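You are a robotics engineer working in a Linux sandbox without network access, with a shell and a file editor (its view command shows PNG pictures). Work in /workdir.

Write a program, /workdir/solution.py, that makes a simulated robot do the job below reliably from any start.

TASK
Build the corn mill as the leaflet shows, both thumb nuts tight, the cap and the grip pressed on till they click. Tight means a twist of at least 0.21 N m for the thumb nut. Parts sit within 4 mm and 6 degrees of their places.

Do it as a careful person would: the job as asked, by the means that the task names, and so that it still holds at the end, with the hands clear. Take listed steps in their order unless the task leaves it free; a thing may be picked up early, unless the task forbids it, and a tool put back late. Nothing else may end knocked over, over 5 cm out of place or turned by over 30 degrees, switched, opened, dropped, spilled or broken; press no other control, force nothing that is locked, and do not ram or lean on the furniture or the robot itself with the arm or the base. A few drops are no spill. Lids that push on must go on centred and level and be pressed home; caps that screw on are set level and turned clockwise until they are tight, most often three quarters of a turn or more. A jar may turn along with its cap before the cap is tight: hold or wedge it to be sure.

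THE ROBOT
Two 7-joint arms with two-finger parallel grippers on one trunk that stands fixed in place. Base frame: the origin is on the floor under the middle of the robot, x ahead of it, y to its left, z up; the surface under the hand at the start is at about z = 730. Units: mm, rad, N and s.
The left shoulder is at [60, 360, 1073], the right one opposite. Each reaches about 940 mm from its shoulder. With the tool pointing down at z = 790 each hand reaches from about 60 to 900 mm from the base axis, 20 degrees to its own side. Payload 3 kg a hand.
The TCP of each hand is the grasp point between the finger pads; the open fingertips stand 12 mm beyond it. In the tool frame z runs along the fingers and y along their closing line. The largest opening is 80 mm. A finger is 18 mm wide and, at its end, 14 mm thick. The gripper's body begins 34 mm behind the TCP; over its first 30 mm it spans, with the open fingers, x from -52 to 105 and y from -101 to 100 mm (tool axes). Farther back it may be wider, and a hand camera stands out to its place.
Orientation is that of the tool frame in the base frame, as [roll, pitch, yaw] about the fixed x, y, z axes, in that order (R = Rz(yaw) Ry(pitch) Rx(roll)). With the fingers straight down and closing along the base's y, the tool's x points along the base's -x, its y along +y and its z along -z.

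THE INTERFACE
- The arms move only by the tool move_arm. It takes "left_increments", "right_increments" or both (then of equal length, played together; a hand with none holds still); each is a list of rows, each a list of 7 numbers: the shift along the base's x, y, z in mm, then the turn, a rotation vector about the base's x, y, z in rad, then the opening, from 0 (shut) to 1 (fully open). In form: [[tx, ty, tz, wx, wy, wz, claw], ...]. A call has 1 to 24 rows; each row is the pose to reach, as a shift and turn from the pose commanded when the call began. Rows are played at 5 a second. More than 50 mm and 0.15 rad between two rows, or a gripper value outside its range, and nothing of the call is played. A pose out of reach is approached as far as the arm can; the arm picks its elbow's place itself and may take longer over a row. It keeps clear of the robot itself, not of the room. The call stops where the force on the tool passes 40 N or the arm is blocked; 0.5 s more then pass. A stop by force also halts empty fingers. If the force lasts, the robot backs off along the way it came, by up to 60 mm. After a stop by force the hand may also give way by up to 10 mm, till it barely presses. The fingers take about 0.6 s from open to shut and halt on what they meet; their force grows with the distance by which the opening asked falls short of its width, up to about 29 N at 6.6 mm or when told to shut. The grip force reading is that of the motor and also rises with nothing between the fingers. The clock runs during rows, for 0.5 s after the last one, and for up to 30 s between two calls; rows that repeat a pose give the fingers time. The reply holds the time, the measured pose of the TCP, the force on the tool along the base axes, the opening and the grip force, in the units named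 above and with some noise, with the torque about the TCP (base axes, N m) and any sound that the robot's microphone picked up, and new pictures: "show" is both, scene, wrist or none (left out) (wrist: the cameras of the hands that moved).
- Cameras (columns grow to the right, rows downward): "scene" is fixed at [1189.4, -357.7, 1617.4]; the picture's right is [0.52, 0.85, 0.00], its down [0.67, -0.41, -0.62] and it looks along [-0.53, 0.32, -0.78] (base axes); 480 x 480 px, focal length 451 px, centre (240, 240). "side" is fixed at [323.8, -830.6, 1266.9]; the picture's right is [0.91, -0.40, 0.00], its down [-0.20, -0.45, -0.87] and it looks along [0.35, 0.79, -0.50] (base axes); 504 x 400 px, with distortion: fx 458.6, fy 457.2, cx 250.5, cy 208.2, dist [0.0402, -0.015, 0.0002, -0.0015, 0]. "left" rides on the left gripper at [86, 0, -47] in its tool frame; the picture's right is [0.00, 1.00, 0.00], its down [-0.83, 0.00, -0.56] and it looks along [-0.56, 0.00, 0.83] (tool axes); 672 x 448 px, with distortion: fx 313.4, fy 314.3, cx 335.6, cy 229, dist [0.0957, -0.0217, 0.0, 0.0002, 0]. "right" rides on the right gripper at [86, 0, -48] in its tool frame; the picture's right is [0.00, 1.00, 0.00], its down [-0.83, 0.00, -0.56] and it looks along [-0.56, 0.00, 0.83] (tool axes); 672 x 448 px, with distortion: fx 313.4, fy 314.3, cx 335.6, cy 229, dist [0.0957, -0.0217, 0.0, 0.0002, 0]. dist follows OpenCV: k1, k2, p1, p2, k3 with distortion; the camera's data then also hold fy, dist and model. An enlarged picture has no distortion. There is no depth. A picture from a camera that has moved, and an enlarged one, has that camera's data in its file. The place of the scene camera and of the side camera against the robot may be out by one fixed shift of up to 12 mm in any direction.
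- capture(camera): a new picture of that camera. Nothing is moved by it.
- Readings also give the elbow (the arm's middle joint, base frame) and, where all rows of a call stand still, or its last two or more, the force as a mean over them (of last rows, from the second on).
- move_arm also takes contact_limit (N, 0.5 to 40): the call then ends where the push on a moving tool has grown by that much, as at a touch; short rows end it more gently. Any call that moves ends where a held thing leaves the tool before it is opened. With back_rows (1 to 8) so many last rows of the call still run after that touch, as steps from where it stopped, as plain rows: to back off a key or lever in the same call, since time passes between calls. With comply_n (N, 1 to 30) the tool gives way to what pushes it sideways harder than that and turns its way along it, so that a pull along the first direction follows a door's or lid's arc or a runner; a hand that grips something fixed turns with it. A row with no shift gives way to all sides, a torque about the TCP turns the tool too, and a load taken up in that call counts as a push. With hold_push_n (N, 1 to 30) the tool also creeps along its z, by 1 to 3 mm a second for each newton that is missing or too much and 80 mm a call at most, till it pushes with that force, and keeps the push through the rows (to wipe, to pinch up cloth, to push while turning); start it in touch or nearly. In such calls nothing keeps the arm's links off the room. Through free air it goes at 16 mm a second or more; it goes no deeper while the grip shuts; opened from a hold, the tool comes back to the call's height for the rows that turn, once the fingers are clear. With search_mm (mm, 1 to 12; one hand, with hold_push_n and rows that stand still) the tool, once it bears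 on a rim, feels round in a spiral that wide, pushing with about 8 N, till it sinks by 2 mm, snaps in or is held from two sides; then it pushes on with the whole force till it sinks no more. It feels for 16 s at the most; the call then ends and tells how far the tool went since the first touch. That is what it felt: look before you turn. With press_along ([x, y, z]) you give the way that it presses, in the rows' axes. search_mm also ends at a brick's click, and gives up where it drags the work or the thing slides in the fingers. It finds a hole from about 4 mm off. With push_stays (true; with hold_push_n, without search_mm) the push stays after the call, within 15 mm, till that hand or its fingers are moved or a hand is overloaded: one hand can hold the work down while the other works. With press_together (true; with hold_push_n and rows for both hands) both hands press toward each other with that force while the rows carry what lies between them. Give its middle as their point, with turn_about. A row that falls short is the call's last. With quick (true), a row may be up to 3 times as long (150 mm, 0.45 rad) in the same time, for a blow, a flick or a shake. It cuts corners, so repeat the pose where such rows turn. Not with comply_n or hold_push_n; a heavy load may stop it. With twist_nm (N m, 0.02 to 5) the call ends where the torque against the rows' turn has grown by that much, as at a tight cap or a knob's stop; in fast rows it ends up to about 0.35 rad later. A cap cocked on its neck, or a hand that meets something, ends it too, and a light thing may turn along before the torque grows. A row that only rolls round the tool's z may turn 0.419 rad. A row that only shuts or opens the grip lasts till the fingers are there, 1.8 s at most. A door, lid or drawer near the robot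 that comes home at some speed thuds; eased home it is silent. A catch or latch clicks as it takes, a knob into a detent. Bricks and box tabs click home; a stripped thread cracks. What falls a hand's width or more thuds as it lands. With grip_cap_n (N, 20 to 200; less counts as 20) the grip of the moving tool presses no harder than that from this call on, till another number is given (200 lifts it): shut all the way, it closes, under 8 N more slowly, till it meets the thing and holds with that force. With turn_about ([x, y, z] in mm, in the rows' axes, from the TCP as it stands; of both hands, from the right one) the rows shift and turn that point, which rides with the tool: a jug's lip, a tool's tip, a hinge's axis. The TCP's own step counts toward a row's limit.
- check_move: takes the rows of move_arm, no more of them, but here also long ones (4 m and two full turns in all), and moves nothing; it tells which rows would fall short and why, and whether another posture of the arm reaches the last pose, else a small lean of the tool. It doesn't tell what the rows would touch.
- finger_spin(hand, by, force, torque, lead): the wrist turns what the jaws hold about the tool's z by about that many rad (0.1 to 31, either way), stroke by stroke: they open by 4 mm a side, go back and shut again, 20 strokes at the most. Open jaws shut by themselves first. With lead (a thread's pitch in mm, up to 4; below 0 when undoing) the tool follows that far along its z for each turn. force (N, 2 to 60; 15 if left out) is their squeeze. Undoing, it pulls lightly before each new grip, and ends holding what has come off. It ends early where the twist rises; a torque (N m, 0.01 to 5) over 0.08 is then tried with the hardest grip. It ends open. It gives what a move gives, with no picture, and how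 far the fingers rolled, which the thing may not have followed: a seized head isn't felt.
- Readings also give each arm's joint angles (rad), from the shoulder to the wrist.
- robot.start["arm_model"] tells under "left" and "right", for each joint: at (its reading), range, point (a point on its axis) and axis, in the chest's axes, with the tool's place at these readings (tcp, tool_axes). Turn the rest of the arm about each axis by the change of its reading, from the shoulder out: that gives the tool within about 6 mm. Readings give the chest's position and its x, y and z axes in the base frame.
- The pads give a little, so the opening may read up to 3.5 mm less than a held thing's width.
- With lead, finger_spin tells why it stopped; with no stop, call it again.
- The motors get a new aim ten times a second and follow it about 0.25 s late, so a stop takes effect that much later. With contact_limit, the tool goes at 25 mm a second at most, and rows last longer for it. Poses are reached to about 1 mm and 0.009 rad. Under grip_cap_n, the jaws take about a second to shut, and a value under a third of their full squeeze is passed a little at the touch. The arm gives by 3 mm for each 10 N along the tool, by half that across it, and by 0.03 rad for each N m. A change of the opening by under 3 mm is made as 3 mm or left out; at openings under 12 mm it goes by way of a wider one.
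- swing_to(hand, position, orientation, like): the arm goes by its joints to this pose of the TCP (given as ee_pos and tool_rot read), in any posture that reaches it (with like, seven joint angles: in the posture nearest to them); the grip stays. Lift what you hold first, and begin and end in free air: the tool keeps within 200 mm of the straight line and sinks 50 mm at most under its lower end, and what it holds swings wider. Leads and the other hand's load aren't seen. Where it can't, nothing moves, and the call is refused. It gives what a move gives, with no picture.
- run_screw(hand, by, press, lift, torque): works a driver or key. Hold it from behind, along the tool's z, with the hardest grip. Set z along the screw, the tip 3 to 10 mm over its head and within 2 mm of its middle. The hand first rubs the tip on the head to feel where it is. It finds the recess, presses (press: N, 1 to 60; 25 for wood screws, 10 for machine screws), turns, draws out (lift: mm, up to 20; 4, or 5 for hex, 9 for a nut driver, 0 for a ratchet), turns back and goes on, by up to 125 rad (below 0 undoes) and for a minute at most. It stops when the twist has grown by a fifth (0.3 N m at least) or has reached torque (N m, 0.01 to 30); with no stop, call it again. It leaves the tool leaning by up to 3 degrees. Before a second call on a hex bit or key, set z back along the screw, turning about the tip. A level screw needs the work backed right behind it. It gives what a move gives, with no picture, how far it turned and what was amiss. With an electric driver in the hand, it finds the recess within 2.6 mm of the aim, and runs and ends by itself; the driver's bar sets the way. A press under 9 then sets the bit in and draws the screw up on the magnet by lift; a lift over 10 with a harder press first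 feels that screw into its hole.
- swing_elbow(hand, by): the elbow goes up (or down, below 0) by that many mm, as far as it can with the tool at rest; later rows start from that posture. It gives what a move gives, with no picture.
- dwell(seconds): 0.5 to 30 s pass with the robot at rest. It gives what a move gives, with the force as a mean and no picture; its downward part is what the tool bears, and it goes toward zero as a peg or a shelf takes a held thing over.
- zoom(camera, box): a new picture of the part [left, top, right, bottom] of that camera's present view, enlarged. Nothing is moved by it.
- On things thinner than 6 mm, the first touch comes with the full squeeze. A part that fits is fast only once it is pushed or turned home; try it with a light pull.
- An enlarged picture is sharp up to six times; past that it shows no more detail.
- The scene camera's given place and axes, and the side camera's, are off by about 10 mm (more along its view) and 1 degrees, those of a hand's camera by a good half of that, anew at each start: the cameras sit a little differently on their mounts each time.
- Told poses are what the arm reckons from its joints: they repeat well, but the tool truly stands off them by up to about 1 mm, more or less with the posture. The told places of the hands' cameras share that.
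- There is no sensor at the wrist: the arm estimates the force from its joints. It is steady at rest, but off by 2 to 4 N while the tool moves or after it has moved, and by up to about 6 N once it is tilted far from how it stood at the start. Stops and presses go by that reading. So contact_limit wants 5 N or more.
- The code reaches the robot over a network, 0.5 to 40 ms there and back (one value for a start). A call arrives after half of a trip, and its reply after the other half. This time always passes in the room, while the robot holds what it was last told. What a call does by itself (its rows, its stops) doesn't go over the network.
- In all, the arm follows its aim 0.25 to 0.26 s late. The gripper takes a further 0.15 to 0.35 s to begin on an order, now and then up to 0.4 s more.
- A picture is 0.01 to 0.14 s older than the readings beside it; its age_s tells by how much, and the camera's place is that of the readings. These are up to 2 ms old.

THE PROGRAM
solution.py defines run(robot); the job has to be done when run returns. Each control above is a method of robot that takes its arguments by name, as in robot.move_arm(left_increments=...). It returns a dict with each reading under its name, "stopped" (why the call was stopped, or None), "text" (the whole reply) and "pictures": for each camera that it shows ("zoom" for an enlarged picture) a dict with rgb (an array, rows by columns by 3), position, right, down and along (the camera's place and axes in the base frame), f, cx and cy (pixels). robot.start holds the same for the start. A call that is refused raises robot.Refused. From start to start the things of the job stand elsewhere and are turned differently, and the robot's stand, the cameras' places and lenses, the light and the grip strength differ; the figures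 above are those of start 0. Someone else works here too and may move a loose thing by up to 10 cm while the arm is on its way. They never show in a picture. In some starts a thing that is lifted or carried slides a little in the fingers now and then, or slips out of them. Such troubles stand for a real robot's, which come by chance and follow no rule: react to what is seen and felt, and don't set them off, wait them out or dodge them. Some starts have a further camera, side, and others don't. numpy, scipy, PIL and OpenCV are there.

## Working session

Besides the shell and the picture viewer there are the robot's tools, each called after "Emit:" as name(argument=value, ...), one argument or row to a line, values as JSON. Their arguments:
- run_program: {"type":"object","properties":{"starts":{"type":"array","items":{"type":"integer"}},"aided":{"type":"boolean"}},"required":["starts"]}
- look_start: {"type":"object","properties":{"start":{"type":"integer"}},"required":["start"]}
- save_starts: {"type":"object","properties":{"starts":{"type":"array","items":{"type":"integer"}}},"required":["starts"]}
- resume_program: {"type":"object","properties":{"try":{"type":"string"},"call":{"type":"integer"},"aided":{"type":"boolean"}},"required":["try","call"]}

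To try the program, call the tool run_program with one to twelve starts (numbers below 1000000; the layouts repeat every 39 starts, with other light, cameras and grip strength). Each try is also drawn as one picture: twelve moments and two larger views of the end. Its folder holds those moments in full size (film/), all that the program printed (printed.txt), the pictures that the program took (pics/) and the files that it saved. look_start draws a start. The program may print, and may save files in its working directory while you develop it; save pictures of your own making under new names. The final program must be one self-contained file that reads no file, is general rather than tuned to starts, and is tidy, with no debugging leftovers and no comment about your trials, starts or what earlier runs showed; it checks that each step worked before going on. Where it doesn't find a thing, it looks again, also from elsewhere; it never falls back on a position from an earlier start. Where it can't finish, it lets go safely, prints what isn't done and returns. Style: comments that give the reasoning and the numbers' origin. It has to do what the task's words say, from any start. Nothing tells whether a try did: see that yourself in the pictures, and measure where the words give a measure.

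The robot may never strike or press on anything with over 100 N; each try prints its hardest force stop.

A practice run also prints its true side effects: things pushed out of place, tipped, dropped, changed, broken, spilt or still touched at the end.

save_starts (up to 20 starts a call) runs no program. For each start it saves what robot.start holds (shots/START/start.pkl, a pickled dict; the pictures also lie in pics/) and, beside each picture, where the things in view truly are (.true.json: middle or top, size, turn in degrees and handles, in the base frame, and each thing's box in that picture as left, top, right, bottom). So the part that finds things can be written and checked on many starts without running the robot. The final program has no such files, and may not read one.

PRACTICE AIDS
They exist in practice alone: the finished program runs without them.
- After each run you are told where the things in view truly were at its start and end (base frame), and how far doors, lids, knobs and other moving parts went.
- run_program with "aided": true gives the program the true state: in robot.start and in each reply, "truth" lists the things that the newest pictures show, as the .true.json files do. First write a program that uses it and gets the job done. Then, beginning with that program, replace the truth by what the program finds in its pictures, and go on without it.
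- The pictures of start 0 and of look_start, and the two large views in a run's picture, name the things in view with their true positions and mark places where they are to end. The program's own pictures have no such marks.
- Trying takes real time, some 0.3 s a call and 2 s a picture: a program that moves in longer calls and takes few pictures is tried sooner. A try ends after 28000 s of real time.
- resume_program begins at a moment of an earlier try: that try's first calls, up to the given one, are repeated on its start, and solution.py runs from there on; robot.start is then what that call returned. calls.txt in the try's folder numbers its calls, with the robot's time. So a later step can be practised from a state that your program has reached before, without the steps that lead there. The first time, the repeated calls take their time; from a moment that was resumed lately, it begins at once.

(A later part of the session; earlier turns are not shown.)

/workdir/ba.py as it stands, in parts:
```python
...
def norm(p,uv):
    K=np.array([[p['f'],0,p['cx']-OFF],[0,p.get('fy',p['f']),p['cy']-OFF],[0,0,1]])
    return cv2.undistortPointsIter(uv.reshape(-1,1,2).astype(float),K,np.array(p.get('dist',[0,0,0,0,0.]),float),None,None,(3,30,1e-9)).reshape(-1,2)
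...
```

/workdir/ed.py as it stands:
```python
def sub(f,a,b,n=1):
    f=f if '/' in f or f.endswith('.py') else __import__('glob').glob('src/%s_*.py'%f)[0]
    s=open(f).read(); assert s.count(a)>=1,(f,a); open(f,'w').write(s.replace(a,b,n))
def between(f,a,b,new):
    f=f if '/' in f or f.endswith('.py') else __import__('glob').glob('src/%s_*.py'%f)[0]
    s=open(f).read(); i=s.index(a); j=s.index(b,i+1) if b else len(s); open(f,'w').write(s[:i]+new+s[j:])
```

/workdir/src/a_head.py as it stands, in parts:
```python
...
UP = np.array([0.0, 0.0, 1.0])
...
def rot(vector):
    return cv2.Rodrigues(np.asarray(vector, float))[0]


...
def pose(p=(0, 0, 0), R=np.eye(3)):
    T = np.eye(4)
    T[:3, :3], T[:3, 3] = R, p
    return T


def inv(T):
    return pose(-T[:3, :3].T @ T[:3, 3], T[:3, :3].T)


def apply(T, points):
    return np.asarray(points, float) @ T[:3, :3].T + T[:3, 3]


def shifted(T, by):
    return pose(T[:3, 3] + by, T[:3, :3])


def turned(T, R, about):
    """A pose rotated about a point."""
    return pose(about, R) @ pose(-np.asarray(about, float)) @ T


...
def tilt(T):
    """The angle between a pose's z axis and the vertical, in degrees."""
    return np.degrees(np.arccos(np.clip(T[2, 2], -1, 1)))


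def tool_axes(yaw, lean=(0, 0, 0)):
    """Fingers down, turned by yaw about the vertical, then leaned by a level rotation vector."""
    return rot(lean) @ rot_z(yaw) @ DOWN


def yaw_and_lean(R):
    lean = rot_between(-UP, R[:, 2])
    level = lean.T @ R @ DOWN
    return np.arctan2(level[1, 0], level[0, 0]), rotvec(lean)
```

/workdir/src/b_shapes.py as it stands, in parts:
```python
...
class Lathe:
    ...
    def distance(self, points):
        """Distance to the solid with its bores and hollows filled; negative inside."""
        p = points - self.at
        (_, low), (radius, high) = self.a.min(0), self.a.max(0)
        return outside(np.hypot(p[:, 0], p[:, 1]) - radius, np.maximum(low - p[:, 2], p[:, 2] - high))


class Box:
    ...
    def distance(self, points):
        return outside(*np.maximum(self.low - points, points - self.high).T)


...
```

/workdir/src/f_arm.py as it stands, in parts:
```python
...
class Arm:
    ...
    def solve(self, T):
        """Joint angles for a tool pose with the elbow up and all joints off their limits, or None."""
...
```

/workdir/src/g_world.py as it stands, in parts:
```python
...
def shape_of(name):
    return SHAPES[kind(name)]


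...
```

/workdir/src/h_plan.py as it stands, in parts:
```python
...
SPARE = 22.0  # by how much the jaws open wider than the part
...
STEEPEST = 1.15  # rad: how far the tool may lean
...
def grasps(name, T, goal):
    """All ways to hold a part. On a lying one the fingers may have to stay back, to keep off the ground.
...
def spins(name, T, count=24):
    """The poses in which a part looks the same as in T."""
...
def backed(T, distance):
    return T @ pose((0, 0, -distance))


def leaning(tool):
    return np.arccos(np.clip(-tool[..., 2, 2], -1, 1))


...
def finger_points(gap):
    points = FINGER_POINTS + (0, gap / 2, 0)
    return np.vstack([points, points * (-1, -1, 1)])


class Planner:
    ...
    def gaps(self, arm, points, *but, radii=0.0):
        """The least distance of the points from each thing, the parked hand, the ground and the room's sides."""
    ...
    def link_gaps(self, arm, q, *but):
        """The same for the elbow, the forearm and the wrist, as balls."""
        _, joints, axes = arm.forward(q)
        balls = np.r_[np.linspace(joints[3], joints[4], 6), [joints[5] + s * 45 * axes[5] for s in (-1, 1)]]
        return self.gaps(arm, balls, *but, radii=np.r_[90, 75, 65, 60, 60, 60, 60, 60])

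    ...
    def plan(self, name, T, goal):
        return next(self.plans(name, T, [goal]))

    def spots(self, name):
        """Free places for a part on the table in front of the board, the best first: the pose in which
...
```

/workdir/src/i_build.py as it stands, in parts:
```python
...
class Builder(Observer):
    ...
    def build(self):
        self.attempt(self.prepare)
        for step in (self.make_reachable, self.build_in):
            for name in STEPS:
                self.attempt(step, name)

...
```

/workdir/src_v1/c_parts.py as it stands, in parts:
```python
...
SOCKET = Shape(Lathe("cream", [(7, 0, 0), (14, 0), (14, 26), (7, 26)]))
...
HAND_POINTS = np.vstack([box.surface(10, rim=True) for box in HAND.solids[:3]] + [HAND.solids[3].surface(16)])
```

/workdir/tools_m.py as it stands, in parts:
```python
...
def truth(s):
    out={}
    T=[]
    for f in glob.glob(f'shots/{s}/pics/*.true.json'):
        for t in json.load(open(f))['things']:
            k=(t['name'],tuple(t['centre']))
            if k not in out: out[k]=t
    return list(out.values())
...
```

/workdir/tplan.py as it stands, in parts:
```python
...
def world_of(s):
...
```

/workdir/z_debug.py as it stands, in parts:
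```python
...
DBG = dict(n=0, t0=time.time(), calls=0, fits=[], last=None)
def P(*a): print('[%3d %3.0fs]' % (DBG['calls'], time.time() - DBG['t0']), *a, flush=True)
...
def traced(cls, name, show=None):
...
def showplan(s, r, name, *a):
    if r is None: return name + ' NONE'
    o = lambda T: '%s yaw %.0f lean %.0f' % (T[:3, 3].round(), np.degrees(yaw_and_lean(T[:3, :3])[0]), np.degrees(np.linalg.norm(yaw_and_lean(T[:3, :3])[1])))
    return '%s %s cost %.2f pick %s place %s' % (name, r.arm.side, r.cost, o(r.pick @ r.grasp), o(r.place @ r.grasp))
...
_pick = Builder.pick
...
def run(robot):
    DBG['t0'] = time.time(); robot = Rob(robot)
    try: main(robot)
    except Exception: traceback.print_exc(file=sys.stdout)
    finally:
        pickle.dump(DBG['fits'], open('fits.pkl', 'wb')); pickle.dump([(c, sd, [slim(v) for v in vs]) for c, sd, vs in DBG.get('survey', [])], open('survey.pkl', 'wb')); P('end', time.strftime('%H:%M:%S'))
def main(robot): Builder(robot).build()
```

```bash
cd /workdir && cat z_debug.py; echo ------; cat dev.py; echo ------; cat tplan.py; echo ------; cat t8.py; echo -----; cat x_top.py; echo ----; cat tools_m.py; echo ---; cat ed.py
```

```text
# ---- development only ----
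import pickle, time, os, sys, traceback
np.set_printoptions(suppress=True, precision=2, linewidth=200)
DBG = dict(n=0, t0=time.time(), calls=0, fits=[], last=None)
def P(*a): print('[%3d %3.0fs]' % (DBG['calls'], time.time() - DBG['t0']), *a, flush=True)
def dstr(A, B, mid=(0, 0, 0)):
    return 'd=%s r=%s' % (apply(B, mid) - apply(A, mid), np.degrees(rotvec(B[:3, :3] @ A[:3, :3].T)).round(1))
class Rob:
    def __init__(s, r): s.r = r; s.start = r.start; s.Refused = r.Refused
    def __getattr__(s, k):
        f = getattr(s.r, k)
        def g(**kw):
            rep = f(**kw); DBG['calls'] += 1; DBG['last'] = rep
            o = {a: b for a, b in kw.items() if 'increments' not in a and a not in ('position', 'orientation', 'like')}
            if k not in ('capture', 'zoom'):
                side = kw.get('hand') or ('left' if 'left_increments' in kw else 'right')
                extra = [l for l in rep['text'].split('\n') if not l.startswith(('left_', 'right_', 'time', 'chest', 'left joints', 'right joints')) and l.strip()]
                rows = kw.get(side + '_increments', [[9] * 7])
                if o or extra or rep["stopped"]:
                    P('   ', k, side[0], o, 'p', np.array(rep[side + '_ee_pos']), 'F', rep[side + '_ft_force'], 'M', rep[side + '_torque'], 'gap', rep[side + '_finger_gap'], ' | '.join(extra).replace('the force on the tool changed by as much as was asked; the commanded pose now lies on the row\'s line, as far along as the tool got', 'TOUCH')[:420])
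            return rep
        return g
def slim(v):
    d = {k: x for k, x in v.__dict__.items() if k not in ('free', 'smooth', 'tensor')}
    d['rgb'] = cv2.imencode('.jpg', d['rgb'], [1, 97])[1]; return d
_best = best_fit
def best_fit(shape, starts, views, others, *a, **k):
    t = time.time(); R, q = _best(shape, starts, views, others, *a, **k)
    who = sys._getframe(1).f_code.co_name
    if who not in ('lie', 'confirm') or who == 'lie' and len(views) == 1:
        names = {id(s): n for n, s in SHAPES.items()}; name = names.get(id(shape), '?'); who = sys._getframe(2).f_code.co_name if who == 'look_at' else who
        DBG['n'] += 1; v = views[-1]; T = starts[0]
        P('  fit', DBG['n'], who, name, 'at', R[:3, 3].round(1), 'tilt %.1f' % tilt(R), dstr(T, R), 'q %.2f' % q, '%.1fs' % (time.time() - t) if time.time() - t > 1 else '')
        im = (255 * (v.rgb[..., ::-1] / 255.) ** .7).astype(np.uint8).copy()
        for u in model_edges(v, shape, R, others)[1]: cv2.circle(im, tuple((u * 8).astype(int).tolist()), 10, (255, 0, 255), -1, cv2.LINE_AA, 3)
        im = im[::-1, ::-1].copy(); cv2.putText(im, '%d %s %s %.2f' % (DBG['n'], who, name, q), (5, 28), 0, 1, (0, 255, 255), 2)
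        cv2.imwrite('fit_%03d.jpg' % DBG['n'], im)
        DBG['fits'].append(dict(n=DBG['n'], who=who, name=name, starts=starts, T0=T, T=R, views=[slim(v) for v in views], a=a, k=k, others=[(names[id(s)], X) for s, X in others if id(s) in names]))
    return R, q
def traced(cls, name, show=None):
    f = getattr(cls, name)
    def g(s, *a, **k):
        t = time.time()
        try: r = f(s, *a, **k)
        except Trouble as e:
            P('TROUBLE in', name, e); raise
        if show: P(name, show(s, r, *a), '%.1fs' % (time.time() - t))
        return r
    setattr(cls, name, g)
def showplan(s, r, name, *a):
    if r is None: return name + ' NONE'
    o = lambda T: '%s yaw %.0f lean %.0f' % (T[:3, 3].round(), np.degrees(yaw_and_lean(T[:3, :3])[0]), np.degrees(np.linalg.norm(yaw_and_lean(T[:3, :3])[1])))
    return '%s %s cost %.2f pick %s place %s' % (name, r.arm.side, r.cost, o(r.pick @ r.grasp), o(r.place @ r.grasp))
traced(Planner, 'plan', showplan)
traced(World, 'find', lambda s, r, name, *a: '%s q%.2f %s' % (name, r, '%s t%.0f' % (apply(s.poses[name], shape_of(name).middle).round(), tilt(s.poses[name])) if name in s.poses else 'NONE'))
traced(Observer, 'calibrate_on_base', lambda s, r, arm: '%s %s' % (arm.mount[:3, 3], np.degrees(rotvec(arm.mount[:3, :3]))))
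traced(Observer, 'first_look', lambda s, r, *a: ' '.join('%s %s' % (arm.mount[:3, 3], np.degrees(rotvec(arm.mount[:3, :3]))) for arm in s.arms))
traced(Observer, 'look_in_hand', lambda s, r, arm: 'hold %s %s' % (arm.hold[:3, 3], arm.hold[:3, 2].round(3)))
traced(Observer, 'find_front', lambda s, r: 'heading %.1f' % np.degrees(heading(s.world.poses['base'])))
traced(Builder, 'lower', lambda s, r, arm, e: 'foot h %.1f off %s' % (s.height(arm.T @ arm.hold), (arm.T @ arm.hold - e)[:2, 3]))
traced(Builder, 'measure_in_mill', lambda s, r, arm, name: '%s h %.1f (home %s)' % (name, r, STEPS[name].home))
_pictures = Observer.pictures
def pictures(s, arm, shift):
    vs = _pictures(s, arm, shift); DBG.setdefault('survey', []).append((DBG['calls'], arm.side, vs)); return vs
Observer.pictures = pictures
_pick = Builder.pick
def pick(s, name, *a, **k):
    P('==== pick', name)
    st = dict(poses=s.world.poses, board=s.world.board, fixtures=[((f.solids[0].low, f.solids[0].high) if f is not SOCKET else None, T) for f, T in s.world.fixtures],
              built=s.world.built, arms=[dict(mount=x.mount, white=x.white, opening=x.opening) for x in s.arms], start={k: v for k, v in s.robot.start.items() if k != 'pictures'},
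              pictures={k: s.robot.start['pictures'][k] for k in ('left', 'right')}, calls=DBG['calls'],
              extra={k: v for k, v in s.__dict__.items() if k not in ('robot', 'arms', 'world', 'planner')})
    pickle.dump(st, open('state_%03d_%s.pkl' % (DBG['calls'], name), 'wb'))
    return _pick(s, name, *a, **k)
Builder.pick = pick
def restore(robot, path):
    st = pickle.load(open(path, 'rb')); robot.start = dict(st['start'], pictures=st['pictures']); B = Builder(robot); DBG['calls'] = st['calls']
    if 'leaflet' in st: st['fixtures'] = [(st['leaflet'][:2], st['leaflet'][2])]; st['built'] = ['base'] + st['built']
    B.world.poses, B.world.board, B.world.built = st['poses'], st['board'], st['built']; B.__dict__.update(st['extra'])
    B.world.fixtures = [(Shape(Box('paper', *zip(*f))) if f else SOCKET, T) for f, T in st['fixtures']]
    rep = robot.dwell(seconds=0.5)
    for x, d in zip(B.arms, st['arms']): x.__dict__.update(d); x.read(rep)
    return B
def run(robot):
    DBG['t0'] = time.time(); robot = Rob(robot)
    try: main(robot)
    except Exception: traceback.print_exc(file=sys.stdout)
    finally:
        pickle.dump(DBG['fits'], open('fits.pkl', 'wb')); pickle.dump([(c, sd, [slim(v) for v in vs]) for c, sd, vs in DBG.get('survey', [])], open('survey.pkl', 'wb')); P('end', time.strftime('%H:%M:%S'))
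def main(robot): Builder(robot).build()
------
import glob,pickle
exec(''.join(open(f).read() for f in sorted(glob.glob('src/[a-z]_*.py'))))
from tools_m import truth,montage
np.set_printoptions(suppress=True,precision=2,linewidth=200)
def mkview(d):
    v=View.__new__(View); v.__dict__.update({k:x for k,x in d.items() if k not in('free','smooth','tensor')}); v.mount=inv(v.told)@v.T; return v
def draw(v,shape,T,others=(),gam=.7):
    im=(255*(v.rgb[...,::-1]/255.)**gam).astype(np.uint8).copy()
    for u in model_edges(v,shape,T,others)[1]: cv2.circle(im,tuple((u*8).astype(int).tolist()),8,(255,0,255),-1,cv2.LINE_AA,3)
    return im
NAMES={'mill base':'base','masa pan':'pan','bed stone':'bed','runner stone':'runner','corn hopper':'hopper','feed shaft':'shaft','mill bridge':'bridge','red nylon bush':'bush','mill crank':'crank','thumb nut':'nut','black shaft cap':'cap','wooden grip':'grip'}
def true_poses(s):
    out=[]
    for t in truth(s):
        n=NAMES.get(t['name'])
        if n:
            R=rot_z(np.radians(t['yaw']-(90 if n=='crank' else 0))); out.append((n,pose(np.array(t['centre'])-R@SHAPES[n].middle,R),t['tilt']))
    return out
def unslim(d):
    d=dict(d); d['rgb']=cv2.imdecode(d['rgb'],1); return mkview(d)
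class Rb: Refused=type('Refused',(Exception,),{})
def offline(path):
    st=pickle.load(open(path,'rb')); r=Rb(); r.start=dict(st['start'],pictures=st['pictures']); B=Builder(r)
    if 'leaflet' in st: st['fixtures'] = [(st['leaflet'][:2], st['leaflet'][2])]; st['built'] = ['base'] + st['built']
    B.world.poses, B.world.board, B.world.built = st['poses'], st['board'], st['built']
    B.world.fixtures = [(Shape(Box('paper', *zip(*f))) if f else SOCKET, T) for f, T in st['fixtures']]
    for a,d in zip(B.arms,st['arms']): a.__dict__.update(d); a.T=a.home; a.p=a.T[:3,3]
    return B
------
from dev import *
import sys,time
o = lambda T: '(%s y%.0f l%.0f)' % (','.join('%d'%v for v in T[:3, 3]), np.degrees(yaw_and_lean(T[:3, :3])[0]), np.degrees(leaning(T)))
def show(p): return 'NONE' if not p else '%s %s %.1f %s>%s'%(p.name,p.arm.side[0],p.cost,o(p.pick@p.grasp.taking),o(p.place@p.grasp.T))
def world_of(s):
    r=Rb(); r.start=pickle.load(open(f'shots/{s}/start.pkl','rb')); B=Builder(r); W=B.world; k=1
    bd=([t for t in truth(s) if 'board' in t['name']]+[dict(centre=np.add(t['centre'],(20,0,0)),yaw=0) for t in truth(s) if 'base' in t['name']])[0]; W.board=pose((*bd['centre'][:2],742),rot_z(np.radians(wrap(bd['yaw'],90))))
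    for a,b,c in true_poses(s):
        if a=='nut':
            if k>2 or (k==2 and np.linalg.norm((W.poses['nut1']-b)[:2,3])<5): continue
            a+=str(k); k+=1
        if c>3:   # tilt direction: the one that lies best on the ground
            sh=shape_of(a); m=apply(b,sh.middle); opts=[turned(b,rot(rot_z(t)[:,1]*np.radians(c)),m) for t in np.radians(np.arange(0,360,10))]
            b=min(opts,key=lambda T:abs((apply(T,np.r_[sh.hull,sh.skin])[:,2]-W.ground(apply(T,np.r_[sh.hull,sh.skin]))).min()))
        W.poses[a]=b
    lf=[t for t in truth(s) if 'leaflet' in t['name']]
    R=rot_z(-np.pi/2)@rot((np.radians(60),0,0)); W.fixtures=[(Shape(Box('paper',(-260,260),(0,300),(-260,0))),pose(W.board[:3,3]+(215,0,-12),R))]
    W.fixtures.append((SOCKET,W.poses['shaft']))
    for a in B.arms: a.T=a.home; a.p=a.T[:3,3]; a.white=np.ones(3)
    return B
if __name__=='__main__':
  for s in map(int,sys.argv[1:]):
    B=world_of(s); W=B.world; t0=time.time(); out=[]
    for n in STEPS:
        for k in range(3):
            T=W.poses[n]
            if np.linalg.norm((T-W.poses['base'])[:2,3])>280 or B.plan_in_turn(n,T): break
            p=B.plan_room(n); out.append('early %s'%show(p))
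            if not p: break
            W.poses[p.name]=p.place
    for n in STEPS:
        for k in range(3):
            p=B.planner.plan(n,W.poses[n],B.goal(n))
            if p: break
            p2=B.plan_room(n); out.append('** %s t%.0f aside %s'%(n,tilt(W.poses[n]),show(p2)))
            if not p2: break
            T=p2.place; tl=tilt(T); want=0 if tl<45 else 90
            W.poses[p2.name]=W.resting(shape_of(p2.name),rot(unit(np.cross(T[:3,2],UP)+1e-9)*np.radians(tl-want))@T[:3,:3],apply(T,shape_of(p2.name).middle))
        if p and (p.cost>2.5 or leaning(p.place@p.grasp.T)>.3 or leaning(p.pick@p.grasp.T)>.4): out.append('t%.0f %s'%(tilt(W.poses[n]),show(p)))
        W.poses[n]=B.seat(n); W.built.append(n)
    print(s,'%.0fs'%(time.time()-t0),' | '.join(out),flush=True)
------
from tplan import *
def why(B,n,E,placing,gs,arms=None):
    W=B.world;P=B.planner
    for arm in arms or B.arms:
      for g in gs:
        rows=[]
        for part in spins(n,E):
            X=part@g.T
            if leaning(X)>STEEPEST: continue
            way=UP if placing else -X[:3,2]; hand, fingers = apply(X, HAND_POINTS), apply(X, finger_points(g.width + SPARE))
            names=[k for k in W.poses if k!=n]+['leaf','sock','hand','ground','wall','counter']
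            gh=P.gaps(arm,np.r_[hand,hand+40*way],n)-2; gf=2*P.gaps(arm,np.r_[fingers,fingers+20*way],n)
            rows.append((min(gh.min(),gf.min()),X,gh,gf,names))
        if not rows: continue
        m,X,gh,gf,names=max(rows,key=lambda r:r[0]); q=arm.solve(X)
        print(' ',arm.side[0],o(X),[(k,round(v)) for k,v in zip(names,gh) if v<5],[(k,round(v)) for k,v in zip(names,gf) if v<5], q is not None and [(k,round(v)) for k,v in zip(names,P.link_gaps(arm,q,n)) if v<10])
if __name__=='__main__':
  for s in (6,14):
    B=world_of(s); W=B.world; print(s,W.board[:3,3],{k:v[:2,3].round().tolist() for k,v in W.poses.items()}); n='bridge'; T=W.poses[n]
    why(B,n,T,0,list(grasps(n,T,T))[:3],B.arms[:1]); print([x[0][:3,3].round() for x in B.planner.spots(n)])
  B=world_of(13); W=B.world; n='grip'; T=W.poses[n]; print(W.board[:3,3],T)
  for k in list(STEPS)[:-1]: W.poses[k]=B.seat(k)
  why(B,n,T,0,[g for g in grasps(n,T,T) if g.cost>1][:16],B.arms[1:])
-----
def main(robot):
    B=restore(robot,'/workdir/runs/012_start0/state_210_nut1.pkl'); W=B.world; L,R=B.arms
    L.mount=pose((-2.37,-.32,10.41),rot(np.radians((.22,0,.16)))); R.mount=pose((.31,1.6,-8.0),rot(np.radians((.32,-.24,-.39))))
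    W.poses['base'][2,3]=742; W.poses['base']=W.poses['base']@pose(R=rot_z(np.pi))
    for n in STEPS: W.poses[n]=B.seat(n) if n in W.built else W.resting(shape_of(n),rot_z(heading(W.poses[n])),apply(W.poses[n],shape_of(n).middle))
    for n in ('bush','crank','cap','grip'): B.build_in(n)
    for arm in B.arms: B.park(arm)
    print(DBG['last'].keys())
----
import json,glob,pickle,numpy as np,cv2
def truth(s):
    out={}
    T=[]
    for f in glob.glob(f'shots/{s}/pics/*.true.json'):
        for t in json.load(open(f))['things']:
            k=(t['name'],tuple(t['centre']))
            if k not in out: out[k]=t
    return list(out.values())
def montage(ims,cols,path,scale=1):
    h=max(i.shape[0] for i in ims);w=max(i.shape[1] for i in ims)
    rows=(len(ims)+cols-1)//cols
    M=np.zeros((rows*h,cols*w,3),np.uint8)
    for k,i in enumerate(ims):
        M[k//cols*h:k//cols*h+i.shape[0],k%cols*w:k%cols*w+i.shape[1]]=i
    if scale!=1: M=cv2.resize(M,None,fx=scale,fy=scale,interpolation=cv2.INTER_AREA if scale<1 else cv2.INTER_CUBIC)
    cv2.imwrite(path,M)
---
def sub(f,a,b,n=1):
    f=f if '/' in f or f.endswith('.py') else __import__('glob').glob('src/%s_*.py'%f)[0]
    s=open(f).read(); assert s.count(a)>=1,(f,a); open(f,'w').write(s.replace(a,b,n))
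def between(f,a,b,new):
    f=f if '/' in f or f.endswith('.py') else __import__('glob').glob('src/%s_*.py'%f)[0]
    s=open(f).read(); i=s.index(a); j=s.index(b,i+1) if b else len(s); open(f,'w').write(s[:i]+new+s[j:])
```

```bash
cd /workdir && python3 - <<'E'
from ed import *
f='z_debug.py'
between(f,"def showplan(s, r, name, *a):","traced(World, 'find'","""def showplan(r):
    if r is None: return 'NONE'
    o = lambda T: '%s yaw %.0f lean %.0f' % (T[:3, 3].round(), np.degrees(yaw_and_lean(T[:3, :3])[0]), np.degrees(np.linalg.norm(yaw_and_lean(T[:3, :3])[1])))
    return '%s %s cost %.2f pick %s place %s' % (r.name, r.arm.side, r.cost, o(r.pick @ r.grasp.taking), o(r.place @ r.grasp.T))
traced(Planner, 'plan', lambda s, r, name, *a: name + ' ' + showplan(r))
traced(Builder, 'plan_room', lambda s, r, name: name + ' ' + showplan(r))
traced(Observer, 'inspect', lambda s, r, name: '%s %s t%.0f' % (name, r and r.side, tilt(s.world.poses[name])))
traced(World, 'follow_mill', lambda s, r, *a: 'q %.2f %s' % (r, s.poses['base'][:3, 3]))
""")
between(f,"def pick(s, name, *a, **k):","Builder.pick = pick","""def save_state(s, name):
    st = dict(poses=s.world.poses, board=s.world.board, fixtures=[((f.solids[0].low, f.solids[0].high) if f is not SOCKET else None, T) for f, T in s.world.fixtures],
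              built=s.world.built, arms=[dict(mount=x.mount, white=x.white, opening=x.opening, held=x.held, hold=x.hold, held_width=x.held_width) for x in s.arms], start={k: v for k, v in s.robot.start.items() if k != 'pictures'},
              pictures={k: s.robot.start['pictures'][k] for k in ('left', 'right')}, calls=DBG['calls'], extra={})
    pickle.dump(st, open('state_%03d_%s.pkl' % (DBG['calls'], name), 'wb'))
def pick(s, plan):
    P('==== pick', showplan(plan)); save_state(s, plan.name)
    return _pick(s, plan)
_stock = Builder.take_stock
def take_stock(s, name):
    P('==== take_stock', name); save_state(s, 'stock_' + name)
    return _stock(s, name)
Builder.take_stock = take_stock
""")
sub(f,"def run(robot):\n    DBG","_run = run\ndef run(robot):\n    DBG")
sub(f,"def main(robot): Builder(robot).build()","def main(robot): _run(robot)")
E
cat > t10.py <<'E'
from tplan import *
def why(B,n,E,placing,gs,arms=None):
    W=B.world;P=B.planner
    for arm in arms or B.arms:
      for g in gs:
        rows=[]
        for part in spins(n,E):
            X=part@(g.T if placing else g.taking)
            if leaning(X)>STEEPEST: continue
            way=UP if placing else -X[:3,2]; hand, fingers = apply(X, HAND_POINTS), apply(X, finger_points(g.width + SPARE))
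            names=[k for k in W.poses if k!=n]+['leaf','sock','hand','ground','wall','counter']
            gh=P.gaps(arm,np.r_[hand,hand+40*way],n)-2; gf=2*P.gaps(arm,np.r_[fingers,fingers+20*way],n)
            own = shape_of(n).distance(apply(inv(part), hand)).min()
            q=arm.solve(X)
            print(' ',arm.side[0],o(X),'own %.0f'%own,[(k,round(v)) for k,v in zip(names,gh) if v<5],[(k,round(v)) for k,v in zip(names,gf) if v<5], q is not None and [(k,round(v)) for k,v in zip(names,P.link_gaps(arm,q,n)) if v<10], arm.solve(shifted(X,50*way)) is not None)
if __name__=='__main__':
  for s in (14,):
    B=world_of(s); W=B.world; print(s,W.board[:3,3],{k:v[:2,3].round().tolist() for k,v in W.poses.items()}); n='bridge'; T=W.poses[n]; print(T, [a.shoulder for a in B.arms])
    why(B,n,T,0,[g for g in grasps(n,T,pose((0,0,730))) if np.allclose(g.T[:3,2],(0,0,-1),atol=.25)],B.arms); print([x[0][:3,3].round() for x in B.planner.spots(n)])
E
OMP_NUM_THREADS=1 python3 t10.py | head -150
```

```text
14 [720.  25. 742.] {'base': [700.0, 25.0], 'pan': [650.0, 270.0], 'bed': [820.0, 245.0], 'runner': [802.0, 433.0], 'hopper': [643.0, -363.0], 'shaft': [690.0, 410.0], 'bridge': [835.0, 25.0], 'bush': [508.0, 391.0], 'crank': [818.0, -342.0], 'nut1': [774.0, -153.0], 'nut2': [563.0, -190.0], 'cap': [719.0, -172.0], 'grip': [707.0, -257.0]}
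[[  0.   1.   0. 835.]
 [ -1.   0.   0.  25.]
 [  0.   0.   1. 750.]
 [  0.   0.   0.   1.]] [array([  59.97,  359.99, 1073.1 ]), array([  59.83, -360.01, 1073.1 ])]
  l (835,25,765 y-90 l0) own 39 [] [] False False
  l (835,25,765 y90 l0) own 39 [] [] False False
  l (834,25,766 y-90 l8) own 39 [] [] False False
  l (835,25,766 y90 l8) own 39 [] [] False False
  l (835,25,766 y-90 l8) own 39 [] [] False False
  l (834,25,766 y90 l8) own 39 [] [] False False
  l (833,25,767 y-90 l14) own 38 [('base', 2)] [] False True
  l (836,25,767 y90 l14) own 38 [] [] False False
  l (836,25,767 y-90 l14) own 38 [] [] False False
  l (833,25,767 y90 l14) own 38 [('base', 2)] [] False False
  l (832,25,768 y-90 l20) own 38 [('base', -2)] [('ground', 3)] [('base', -12)] True
  l (837,25,768 y90 l20) own 38 [] [('ground', 3)] False False
  l (837,25,768 y-90 l20) own 38 [] [('ground', 3)] False False
  l (832,25,768 y90 l20) own 38 [('base', -2)] [('ground', 3)] False False
  l (835,60,765 y-90 l0) own 39 [] [] False False
  l (835,-10,765 y90 l0) own 39 [] [] False False
  l (834,60,766 y-90 l8) own 39 [] [] False True
  l (835,-10,766 y90 l8) own 39 [] [] False False
  l (835,60,766 y-90 l8) own 39 [] [] False False
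  l (834,-10,766 y90 l8) own 39 [] [] False False
  l (833,60,767 y-90 l14) own 38 [('base', 4)] [] [('base', -5)] True
  l (836,-10,767 y90 l14) own 38 [] [] False False
  l (836,60,767 y-90 l14) own 38 [] [] False False
  l (833,-10,767 y90 l14) own 38 [('base', 4)] [] False False
  l (832,60,768 y-90 l20) own 38 [('base', 0)] [('ground', 3)] [('base', -18)] True
  l (837,-10,768 y90 l20) own 38 [] [('ground', 3)] False False
  l (837,60,768 y-90 l20) own 38 [] [('ground', 3)] False False
  l (832,-10,768 y90 l20) own 38 [('base', 0)] [('ground', 3)] False False
  l (835,-10,765 y-90 l0) own 39 [] [] False False
  l (835,60,765 y90 l0) own 39 [] [] False False
  l (834,-10,766 y-90 l8) own 39 [] [] False False
  l (835,60,766 y90 l8) own 39 [] [] False False
  l (835,-10,766 y-90 l8) own 39 [] [] False False
  l (834,60,766 y90 l8) own 39 [] [] False False
  l (833,-10,767 y-90 l14) own 38 [('base', 4)] [] False False
  l (836,60,767 y90 l14) own 38 [] [] False False
  l (836,-10,767 y-90 l14) own 38 [] [] False False
  l (833,60,767 y90 l14) own 38 [('base', 4)] [] False False
  l (832,-10,768 y-90 l20) own 38 [('base', 0)] [('ground', 3)] False True
  l (837,60,768 y90 l20) own 38 [] [('ground', 3)] False False
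  l (837,-10,768 y-90 l20) own 38 [] [('ground', 3)] False False
  l (832,60,768 y90 l20) own 38 [('base', 0)] [('ground', 3)] False False
  l (835,24,766 y-90 l12) own 35 [] [] False False
  l (835,25,766 y90 l12) own 35 [] [] False False
  l (834,23,768 y-89 l14) own 34 [] [] False False
  l (835,26,768 y91 l14) own 34 [] [] False False
  l (835,23,768 y-91 l14) own 34 [] [] False False
  l (834,26,768 y89 l14) own 34 [] [] False True
  l (833,23,769 y-89 l18) own 34 [('base', 2)] [] False False
  l (836,26,769 y91 l18) own 34 [] [] False False
  l (836,23,769 y-91 l18) own 34 [] [] False False
  l (833,26,769 y89 l18) own 34 [('base', 2)] [] [('base', -27)] True
  l (832,23,770 y-88 l23) own 33 [('base', -3)] [('ground', 3)] False True
  l (837,26,770 y92 l23) own 33 [] [('ground', 3)] False False
  l (837,23,770 y-92 l23) own 33 [] [('ground', 3)] False False
  l (832,26,770 y88 l23) own 33 [('base', -3)] [('ground', 3)] [('base', -41)] True
  l (835,59,766 y-90 l12) own 35 [] [] False False
  l (835,-9,766 y90 l12) own 35 [] [] False False
  l (834,58,768 y-89 l14) own 34 [] [] False False
  l (835,-8,768 y91 l14) own 34 [] [] False False
  l (835,58,768 y-91 l14) own 34 [] [] False False
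  l (834,-8,768 y89 l14) own 34 [] [] False False
  l (833,58,769 y-89 l18) own 34 [('base', 1)] [] False True
  l (836,-8,769 y91 l18) own 34 [] [] False False
  l (836,58,769 y-91 l18) own 34 [] [] False False
  l (833,-8,769 y89 l18) own 34 [('base', 1)] [] False False
  l (832,58,770 y-88 l23) own 33 [('base', -4)] [('ground', 3)] [('base', 10)] True
  l (837,-8,770 y92 l23) own 33 [] [('ground', 3)] False False
  l (837,58,770 y-92 l23) own 33 [] [('ground', 3)] False False
  l (832,-8,770 y88 l23) own 33 [('base', -4)] [('ground', 3)] False False
  l (835,-10,766 y-90 l12) own 35 [] [] False False
  l (835,60,766 y90 l12) own 35 [] [] False False
  l (834,-11,768 y-89 l14) own 34 [] [] False False
  l (835,61,768 y91 l14) own 34 [] [] False False
  l (835,-11,768 y-91 l14) own 34 [] [] False False
  l (834,61,768 y89 l14) own 34 [] [] [('base', -7)] True
  l (833,-11,769 y-89 l18) own 34 [('base', 4)] [] False False
  l (836,61,769 y91 l18) own 34 [] [] False False
  l (836,-11,769 y-91 l18) own 34 [] [] False False
  l (833,61,769 y89 l18) own 34 [('base', 4)] [] [('base', -22)] True
  l (832,-11,770 y-88 l23) own 33 [('base', 2)] [('ground', 3)] False False
  l (837,61,770 y92 l23) own 33 [] [('ground', 3)] False False
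  l (837,-11,770 y-92 l23) own 33 [] [('ground', 3)] False False
  l (832,61,770 y88 l23) own 33 [('base', 2)] [('ground', 3)] [('base', -31)] True
  l (835,25,766 y-90 l12) own 27 [] [] False False
  l (835,24,766 y90 l12) own 27 [] [] False False
  l (834,26,768 y-91 l14) own 26 [] [] False True
  l (835,23,768 y89 l14) own 26 [] [] False False
  l (835,26,768 y-89 l14) own 26 [] [] False False
  l (834,23,768 y91 l14) own 26 [] [] False False
  l (833,26,769 y-91 l18) own 26 [('base', 2)] [] [('base', -27)] True
  l (836,23,769 y89 l18) own 26 [] [] False False
  l (836,26,769 y-89 l18) own 26 [] [] False False
  l (833,23,769 y91 l18) own 26 [('base', 2)] [] False False
  l (832,26,770 y-92 l23) own 25 [('base', -3)] [('ground', 3)] [('base', -41)] True
  l (837,23,770 y88 l23) own 25 [] [('ground', 3)] False False
  l (837,26,770 y-88 l23) own 25 [] [('ground', 3)] False False
  l (832,23,770 y92 l23) own 25 [('base', -3)] [('ground', 3)] False False
  l (835,60,766 y-90 l12) own 31 [] [] False False
  l (835,-10,766 y90 l12) own 31 [] [] False False
  l (834,61,768 y-91 l14) own 31 [] [] [('base', -7)] True
  l (835,-11,768 y89 l14) own 31 [] [] False False
  l (835,61,768 y-89 l14) own 31 [] [] False False
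  l (834,-11,768 y91 l14) own 31 [] [] False False
  l (833,61,769 y-91 l18) own 30 [('base', 4)] [] [('base', -22)] True
  l (836,-11,769 y89 l18) own 30 [] [] False False
  l (836,61,769 y-89 l18) own 30 [] [] False False
  l (833,-11,769 y91 l18) own 30 [('base', 4)] [] False False
  l (832,61,770 y-92 l23) own 30 [('base', 2)] [('ground', 3)] [('base', -31)] True
  l (837,-11,770 y88 l23) own 30 [] [('ground', 3)] False False
  l (837,61,770 y-88 l23) own 30 [] [('ground', 3)] False False
  l (832,-11,770 y92 l23) own 30 [('base', 2)] [('ground', 3)] False False
  l (835,-9,766 y-90 l12) own 27 [] [] False False
  l (835,59,766 y90 l12) own 27 [] [] False False
  l (834,-8,768 y-91 l14) own 26 [] [] False False
  l (835,58,768 y89 l14) own 26 [] [] False False
  l (835,-8,768 y-89 l14) own 26 [] [] False False
  l (834,58,768 y91 l14) own 26 [] [] False False
  l (833,-8,769 y-91 l18) own 26 [('base', 1)] [] False True
  l (836,58,769 y89 l18) own 26 [] [] False False
  l (836,-8,769 y-89 l18) own 26 [] [] False False
  l (833,58,769 y91 l18) own 26 [('base', 1)] [] False False
  l (832,-8,770 y-92 l23) own 25 [('base', -4)] [('ground', 3)] [('base', -29)] True
  l (837,58,770 y88 l23) own 25 [] [('ground', 3)] False False
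  l (837,-8,770 y-88 l23) own 25 [] [('ground', 3)] False False
  l (832,58,770 y92 l23) own 25 [('base', -4)] [('ground', 3)] False False
  r (835,25,765 y-90 l0) own 39 [] [] False False
  r (835,25,765 y90 l0) own 39 [] [] False False
  r (834,25,766 y-90 l8) own 39 [] [] False False
  r (835,25,766 y90 l8) own 39 [] [] False False
  r (835,25,766 y-90 l8) own 39 [] [] False False
  r (834,25,766 y90 l8) own 39 [] [] False False
  r (833,25,767 y-90 l14) own 38 [('base', 2)] [] False False
  r (836,25,767 y90 l14) own 38 [] [] False False
  r (836,25,767 y-90 l14) own 38 [] [] False False
  r (833,25,767 y90 l14) own 38 [('base', 2)] [] False False
  r (832,25,768 y-90 l20) own 38 [('base', -2)] [('ground', 3)] False False
  r (837,25,768 y90 l20) own 38 [] [('ground', 3)] False False
  r (837,25,768 y-90 l20) own 38 [] [('ground', 3)] False False
  r (832,25,768 y90 l20) own 38 [('base', -2)] [('ground', 3)] False True
  r (835,60,765 y-90 l0) own 39 [] [] False False
  r (835,-10,765 y90 l0) own 39 [] [] False False
  r (834,60,766 y-90 l8) own 39 [] [] False False
  r (835,-10,766 y90 l8) own 39 [] [] False False
  r (835,60,766 y-90 l8) own 39 [] [] False False
```

```bash
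cd /workdir && cat > t11.py <<'E'
from tplan import *
for s in (14,34):
  B=world_of(s); W=B.world; P=B.planner; n='bridge'; T=W.poses[n]; print(s,{k:v[:2,3].round().tolist() for k,v in W.poses.items()})
  rows=[]
  for arm in B.arms:
   for part in spins(n,T):
    for along in (-80,-65,-50,-35,0,35,50,65,80):
     for pitch in np.radians([-45,-36,-24,-12,0,12,24,36,45]):
      for roll in np.radians([-17,-14,-11,-8,-5,0,5,8,11,14,17]):
        h=3+8*abs(np.cos(pitch))+9*abs(np.sin(pitch)); pads=pose((along,0,h),tool_axes(0)@rot((0,pitch,0)))
        X=part@turned(backed(pads,4+12*abs(roll)),rot((roll,0,0)),pads[:3,3])
        if X[0,2]<-.01 or np.linalg.norm((X[:3,3]-210*X[:3,2]-arm.shoulder))>830: continue
        q=arm.solve(X)
        if q is None: continue
        way=-X[:3,2]; hand, fingers = apply(X, HAND_POINTS), apply(X, finger_points(54))
        g=min((P.gaps(arm,np.r_[hand,hand+40*way],n)-2).min(),2*P.gaps(arm,np.r_[fingers,fingers+20*way],n).min()); own=shape_of(n).distance(apply(inv(part),hand)).min()
        l=P.link_gaps(arm,q,n).min()
        rows.append((min(g,own,l),g,own,l,along,round(np.degrees(pitch)),round(np.degrees(roll)),arm.side,o(X),q[3],arm.solve(shifted(X,50*way)) is not None))
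  for a in (0,35,50,65,80):
    for r in sorted([r for r in rows if abs(r[4])==a],key=lambda r:-r[0])[:4]: print(*[('%.2f'%v if isinstance(v,float) else v) for v in r])
E
OMP_NUM_THREADS=1 python3 t11.py; grep -n -i "bridge" runs/012_start0/printed.txt | head -30; python3 -c "
from tools_m import *
for t in truth(14): print(t['name'],t['centre'],t['size'],t.get('yaw'))"
```

```text
14 {'base': [700.0, 25.0], 'pan': [650.0, 270.0], 'bed': [820.0, 245.0], 'runner': [802.0, 433.0], 'hopper': [643.0, -363.0], 'shaft': [690.0, 410.0], 'bridge': [835.0, 25.0], 'bush': [508.0, 391.0], 'crank': [818.0, -342.0], 'nut1': [774.0, -153.0], 'nut2': [563.0, -190.0], 'cap': [719.0, -172.0], 'grip': [707.0, -257.0]}
-5.37 -0.91 38.14 -5.37 0 0 17 left (832,25,768 y-90 l17) 0.71 True
-17.41 3.59 34.08 -17.41 0 12 -11 left (833,26,768 y89 l16) 0.63 True
-17.42 3.59 25.84 -17.42 0 -12 11 left (833,26,768 y-91 l16) 0.63 True
-21.82 8.68 22.17 -21.82 0 24 -8 left (834,27,769 y88 l25) 0.64 True
2.30 5.42 38.50 2.30 -35 0 11 left (833,60,767 y-90 l11) 0.65 True
0.38 0.38 33.63 14.46 -35 12 17 left (832,58,769 y-88 l21) 0.63 True
-1.45 6.73 -1.45 8.03 35 45 -5 left (834,63,768 y88 l45) 0.73 True
-1.50 1.80 -1.50 1.44 35 45 -8 left (834,64,768 y87 l46) 0.82 True
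7.08 9.81 9.16 7.08 50 36 -5 left (834,77,768 y88 l36) 0.81 True
6.01 6.01 33.85 14.67 -50 12 14 left (833,73,769 y-89 l18) 0.56 True
2.79 2.79 33.63 7.70 -50 12 17 left (832,73,769 y-88 l21) 0.77 True
2.33 4.00 8.99 2.33 50 36 8 right (834,-28,769 y-87 l37) 0.70 True
13.40 20.10 13.40 27.94 65 36 0 left (835,92,767 y90 l36) 0.63 True
11.66 11.66 13.83 17.67 65 36 -5 left (834,92,768 y88 l36) 0.85 True
11.66 11.66 13.83 14.39 65 36 5 right (834,-42,768 y-88 l36) 0.64 True
6.95 6.95 14.00 10.52 65 36 -8 left (834,93,769 y87 l37) 0.94 True
20.10 20.10 28.92 23.79 80 24 0 left (835,106,767 y90 l24) 0.64 True
15.24 15.24 21.40 35.79 80 36 0 left (835,107,767 y90 l36) 0.70 True
13.29 13.29 21.22 26.73 80 36 -5 left (834,107,768 y88 l36) 0.89 True
13.29 13.29 21.22 23.20 80 36 5 right (834,-57,768 y-88 l36) 0.73 True
34 {'base': [700.0, 25.0], 'pan': [565.0, 280.0], 'bed': [820.0, 245.0], 'runner': [862.0, 398.0], 'hopper': [651.0, -218.0], 'shaft': [690.0, 410.0], 'bridge': [835.0, 25.0], 'bush': [594.0, 436.0], 'crank': [658.0, -438.0], 'nut1': [779.0, -155.0], 'nut2': [893.0, -307.0], 'cap': [835.0, -175.0], 'grip': [552.0, -108.0]}
-5.29 -0.91 38.14 -5.29 0 0 17 left (832,25,768 y-90 l17) 0.71 True
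-17.30 3.59 34.08 -17.30 0 12 -11 left (833,26,768 y89 l16) 0.64 True
-17.30 3.59 25.84 -17.30 0 -12 11 left (833,26,768 y-91 l16) 0.64 True
-21.74 8.68 3.45 -21.74 0 -24 8 left (834,27,769 y-92 l25) 0.64 True
2.35 5.42 38.50 2.35 -35 0 11 left (833,60,767 y-90 l11) 0.65 True
0.38 0.38 33.63 14.57 -35 12 17 left (832,58,769 y-88 l21) 0.64 True
-1.45 6.73 -1.45 8.08 35 45 -5 left (834,63,768 y88 l45) 0.73 True
-1.50 1.80 -1.50 1.48 35 45 -8 left (834,64,768 y87 l46) 0.82 True
7.14 9.81 9.16 7.14 50 36 -5 left (834,77,768 y88 l36) 0.81 True
6.01 6.01 33.85 14.72 -50 12 14 left (833,73,769 y-89 l18) 0.57 True
2.79 2.79 33.63 7.75 -50 12 17 left (832,73,769 y-88 l21) 0.77 True
2.33 4.00 8.99 2.33 50 36 8 right (834,-28,769 y-87 l37) 0.70 True
13.40 20.10 13.40 28.04 65 36 0 left (835,92,767 y90 l36) 0.63 True
11.66 11.66 13.83 17.71 65 36 -5 left (834,92,768 y88 l36) 0.85 True
11.66 11.66 13.83 14.45 65 36 5 right (834,-42,768 y-88 l36) 0.64 True
6.95 6.95 14.00 10.56 65 36 -8 left (834,93,769 y87 l37) 0.94 True
20.10 20.10 28.92 23.88 80 24 0 left (835,106,767 y90 l24) 0.64 True
15.24 15.24 21.40 35.87 80 36 0 left (835,107,767 y90 l36) 0.70 True
13.29 13.29 21.22 26.82 80 36 -5 left (834,107,768 y88 l36) 0.89 True
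13.29 13.29 21.22 23.24 80 36 5 right (834,-57,768 y-88 l36) 0.73 True
18:[ 30  51s] find bridge [781. -35. 753.] t1 1.8s
61:[ 60 152s] plan bridge NONE 0.3s
62:[ 60 152s] plan bridge right cost 1.41 pick [381. -30. 745.] yaw 90 lean 0 place [646. -33. 902.] yaw 89 lean 0 0.3s
63:[ 60 153s] plan bridge right cost 0.83 pick [781. -35. 763.] yaw 89 lean 1 place [381. -30. 745.] yaw 90 lean 0 0.2s
64:[ 60 153s] ==== pick bridge
68:[ 64 169s]   fit 3 pick bridge at [780.9 -34.3 748.7] tilt 0.3 d=[0.01 1.05 0.34] r=[-0.1 -0.7  0.1] q 0.94
78:[ 74 191s]   fit 4 look_in_hand bridge at [381.8 -29.8 755. ] tilt 2.6 d=[ 0.53  0.62 -0.61] r=[-0.2  2.4  0.2] q 0.97
222:[190 424s] plan bridge left cost 1.80 pick [381. -31. 746.] yaw -90 lean 12 place [646. -34. 903.] yaw -91 lean 12 0.4s
223:[190 424s] ==== pick bridge
226:[193 431s]   fit 28 pick bridge at [380.9 -30.7 729.3] tilt 0.3 d=[ 0.07 -0.78 -0.1 ] r=[0.1 0.1 0.1] q 0.98
236:[203 445s]   fit 29 look_in_hand bridge at [646.3 -33.  955.7] tilt 0.2 d=[ 0.61  0.14 -0.59] r=[-0.3  0.4 -0.1] q 0.96
242:bridge short of home by 5.3
245:[210 455s]   fit 31 place bridge at [646.9 -32.8 881. ] tilt 5.4 d=[ 1.32 -0.14 -0.65] r=[-0.4 -5.4  0. ] q 0.92
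mill base [700.0, 25.0, 823.0] [250.0, 120.0, 162.0] -90.0
masa pan [650.0, 270.0, 759.0] [164.0, 164.0, 34.0] -90.0
bed stone [820.0, 245.0, 763.0] [110.0, 110.0, 42.0] -90.0
runner stone [802.0, 433.0, 763.0] [110.0, 110.0, 42.0] -91.0
corn hopper [643.0, -363.0, 767.0] [129.0, 129.0, 50.0] -97.0
feed shaft [690.0, 410.0, 812.0] [22.0, 22.0, 141.0] -90.0
mill bridge [835.0, 25.0, 755.0] [248.0, 32.0, 10.0] -90.0
red nylon bush [508.0, 391.0, 739.0] [31.0, 31.0, 19.0] 65.0
mill crank [844.0, -357.0, 762.0] [29.0, 88.0, 40.0] 60.0
thumb nut [774.0, -153.0, 750.0] [29.0, 29.0, 16.0] 58.0
thumb nut [563.0, -190.0, 750.0] [29.0, 29.0, 16.0] -103.0
black shaft cap [719.0, -172.0, 751.0] [24.0, 24.0, 18.0] 58.0
wooden grip [707.0, -257.0, 763.0] [24.0, 24.0, 42.0] -143.0
cream prep board [720.0, 25.0, 749.0] [880.0, 340.0, 38.0] -90.0
```

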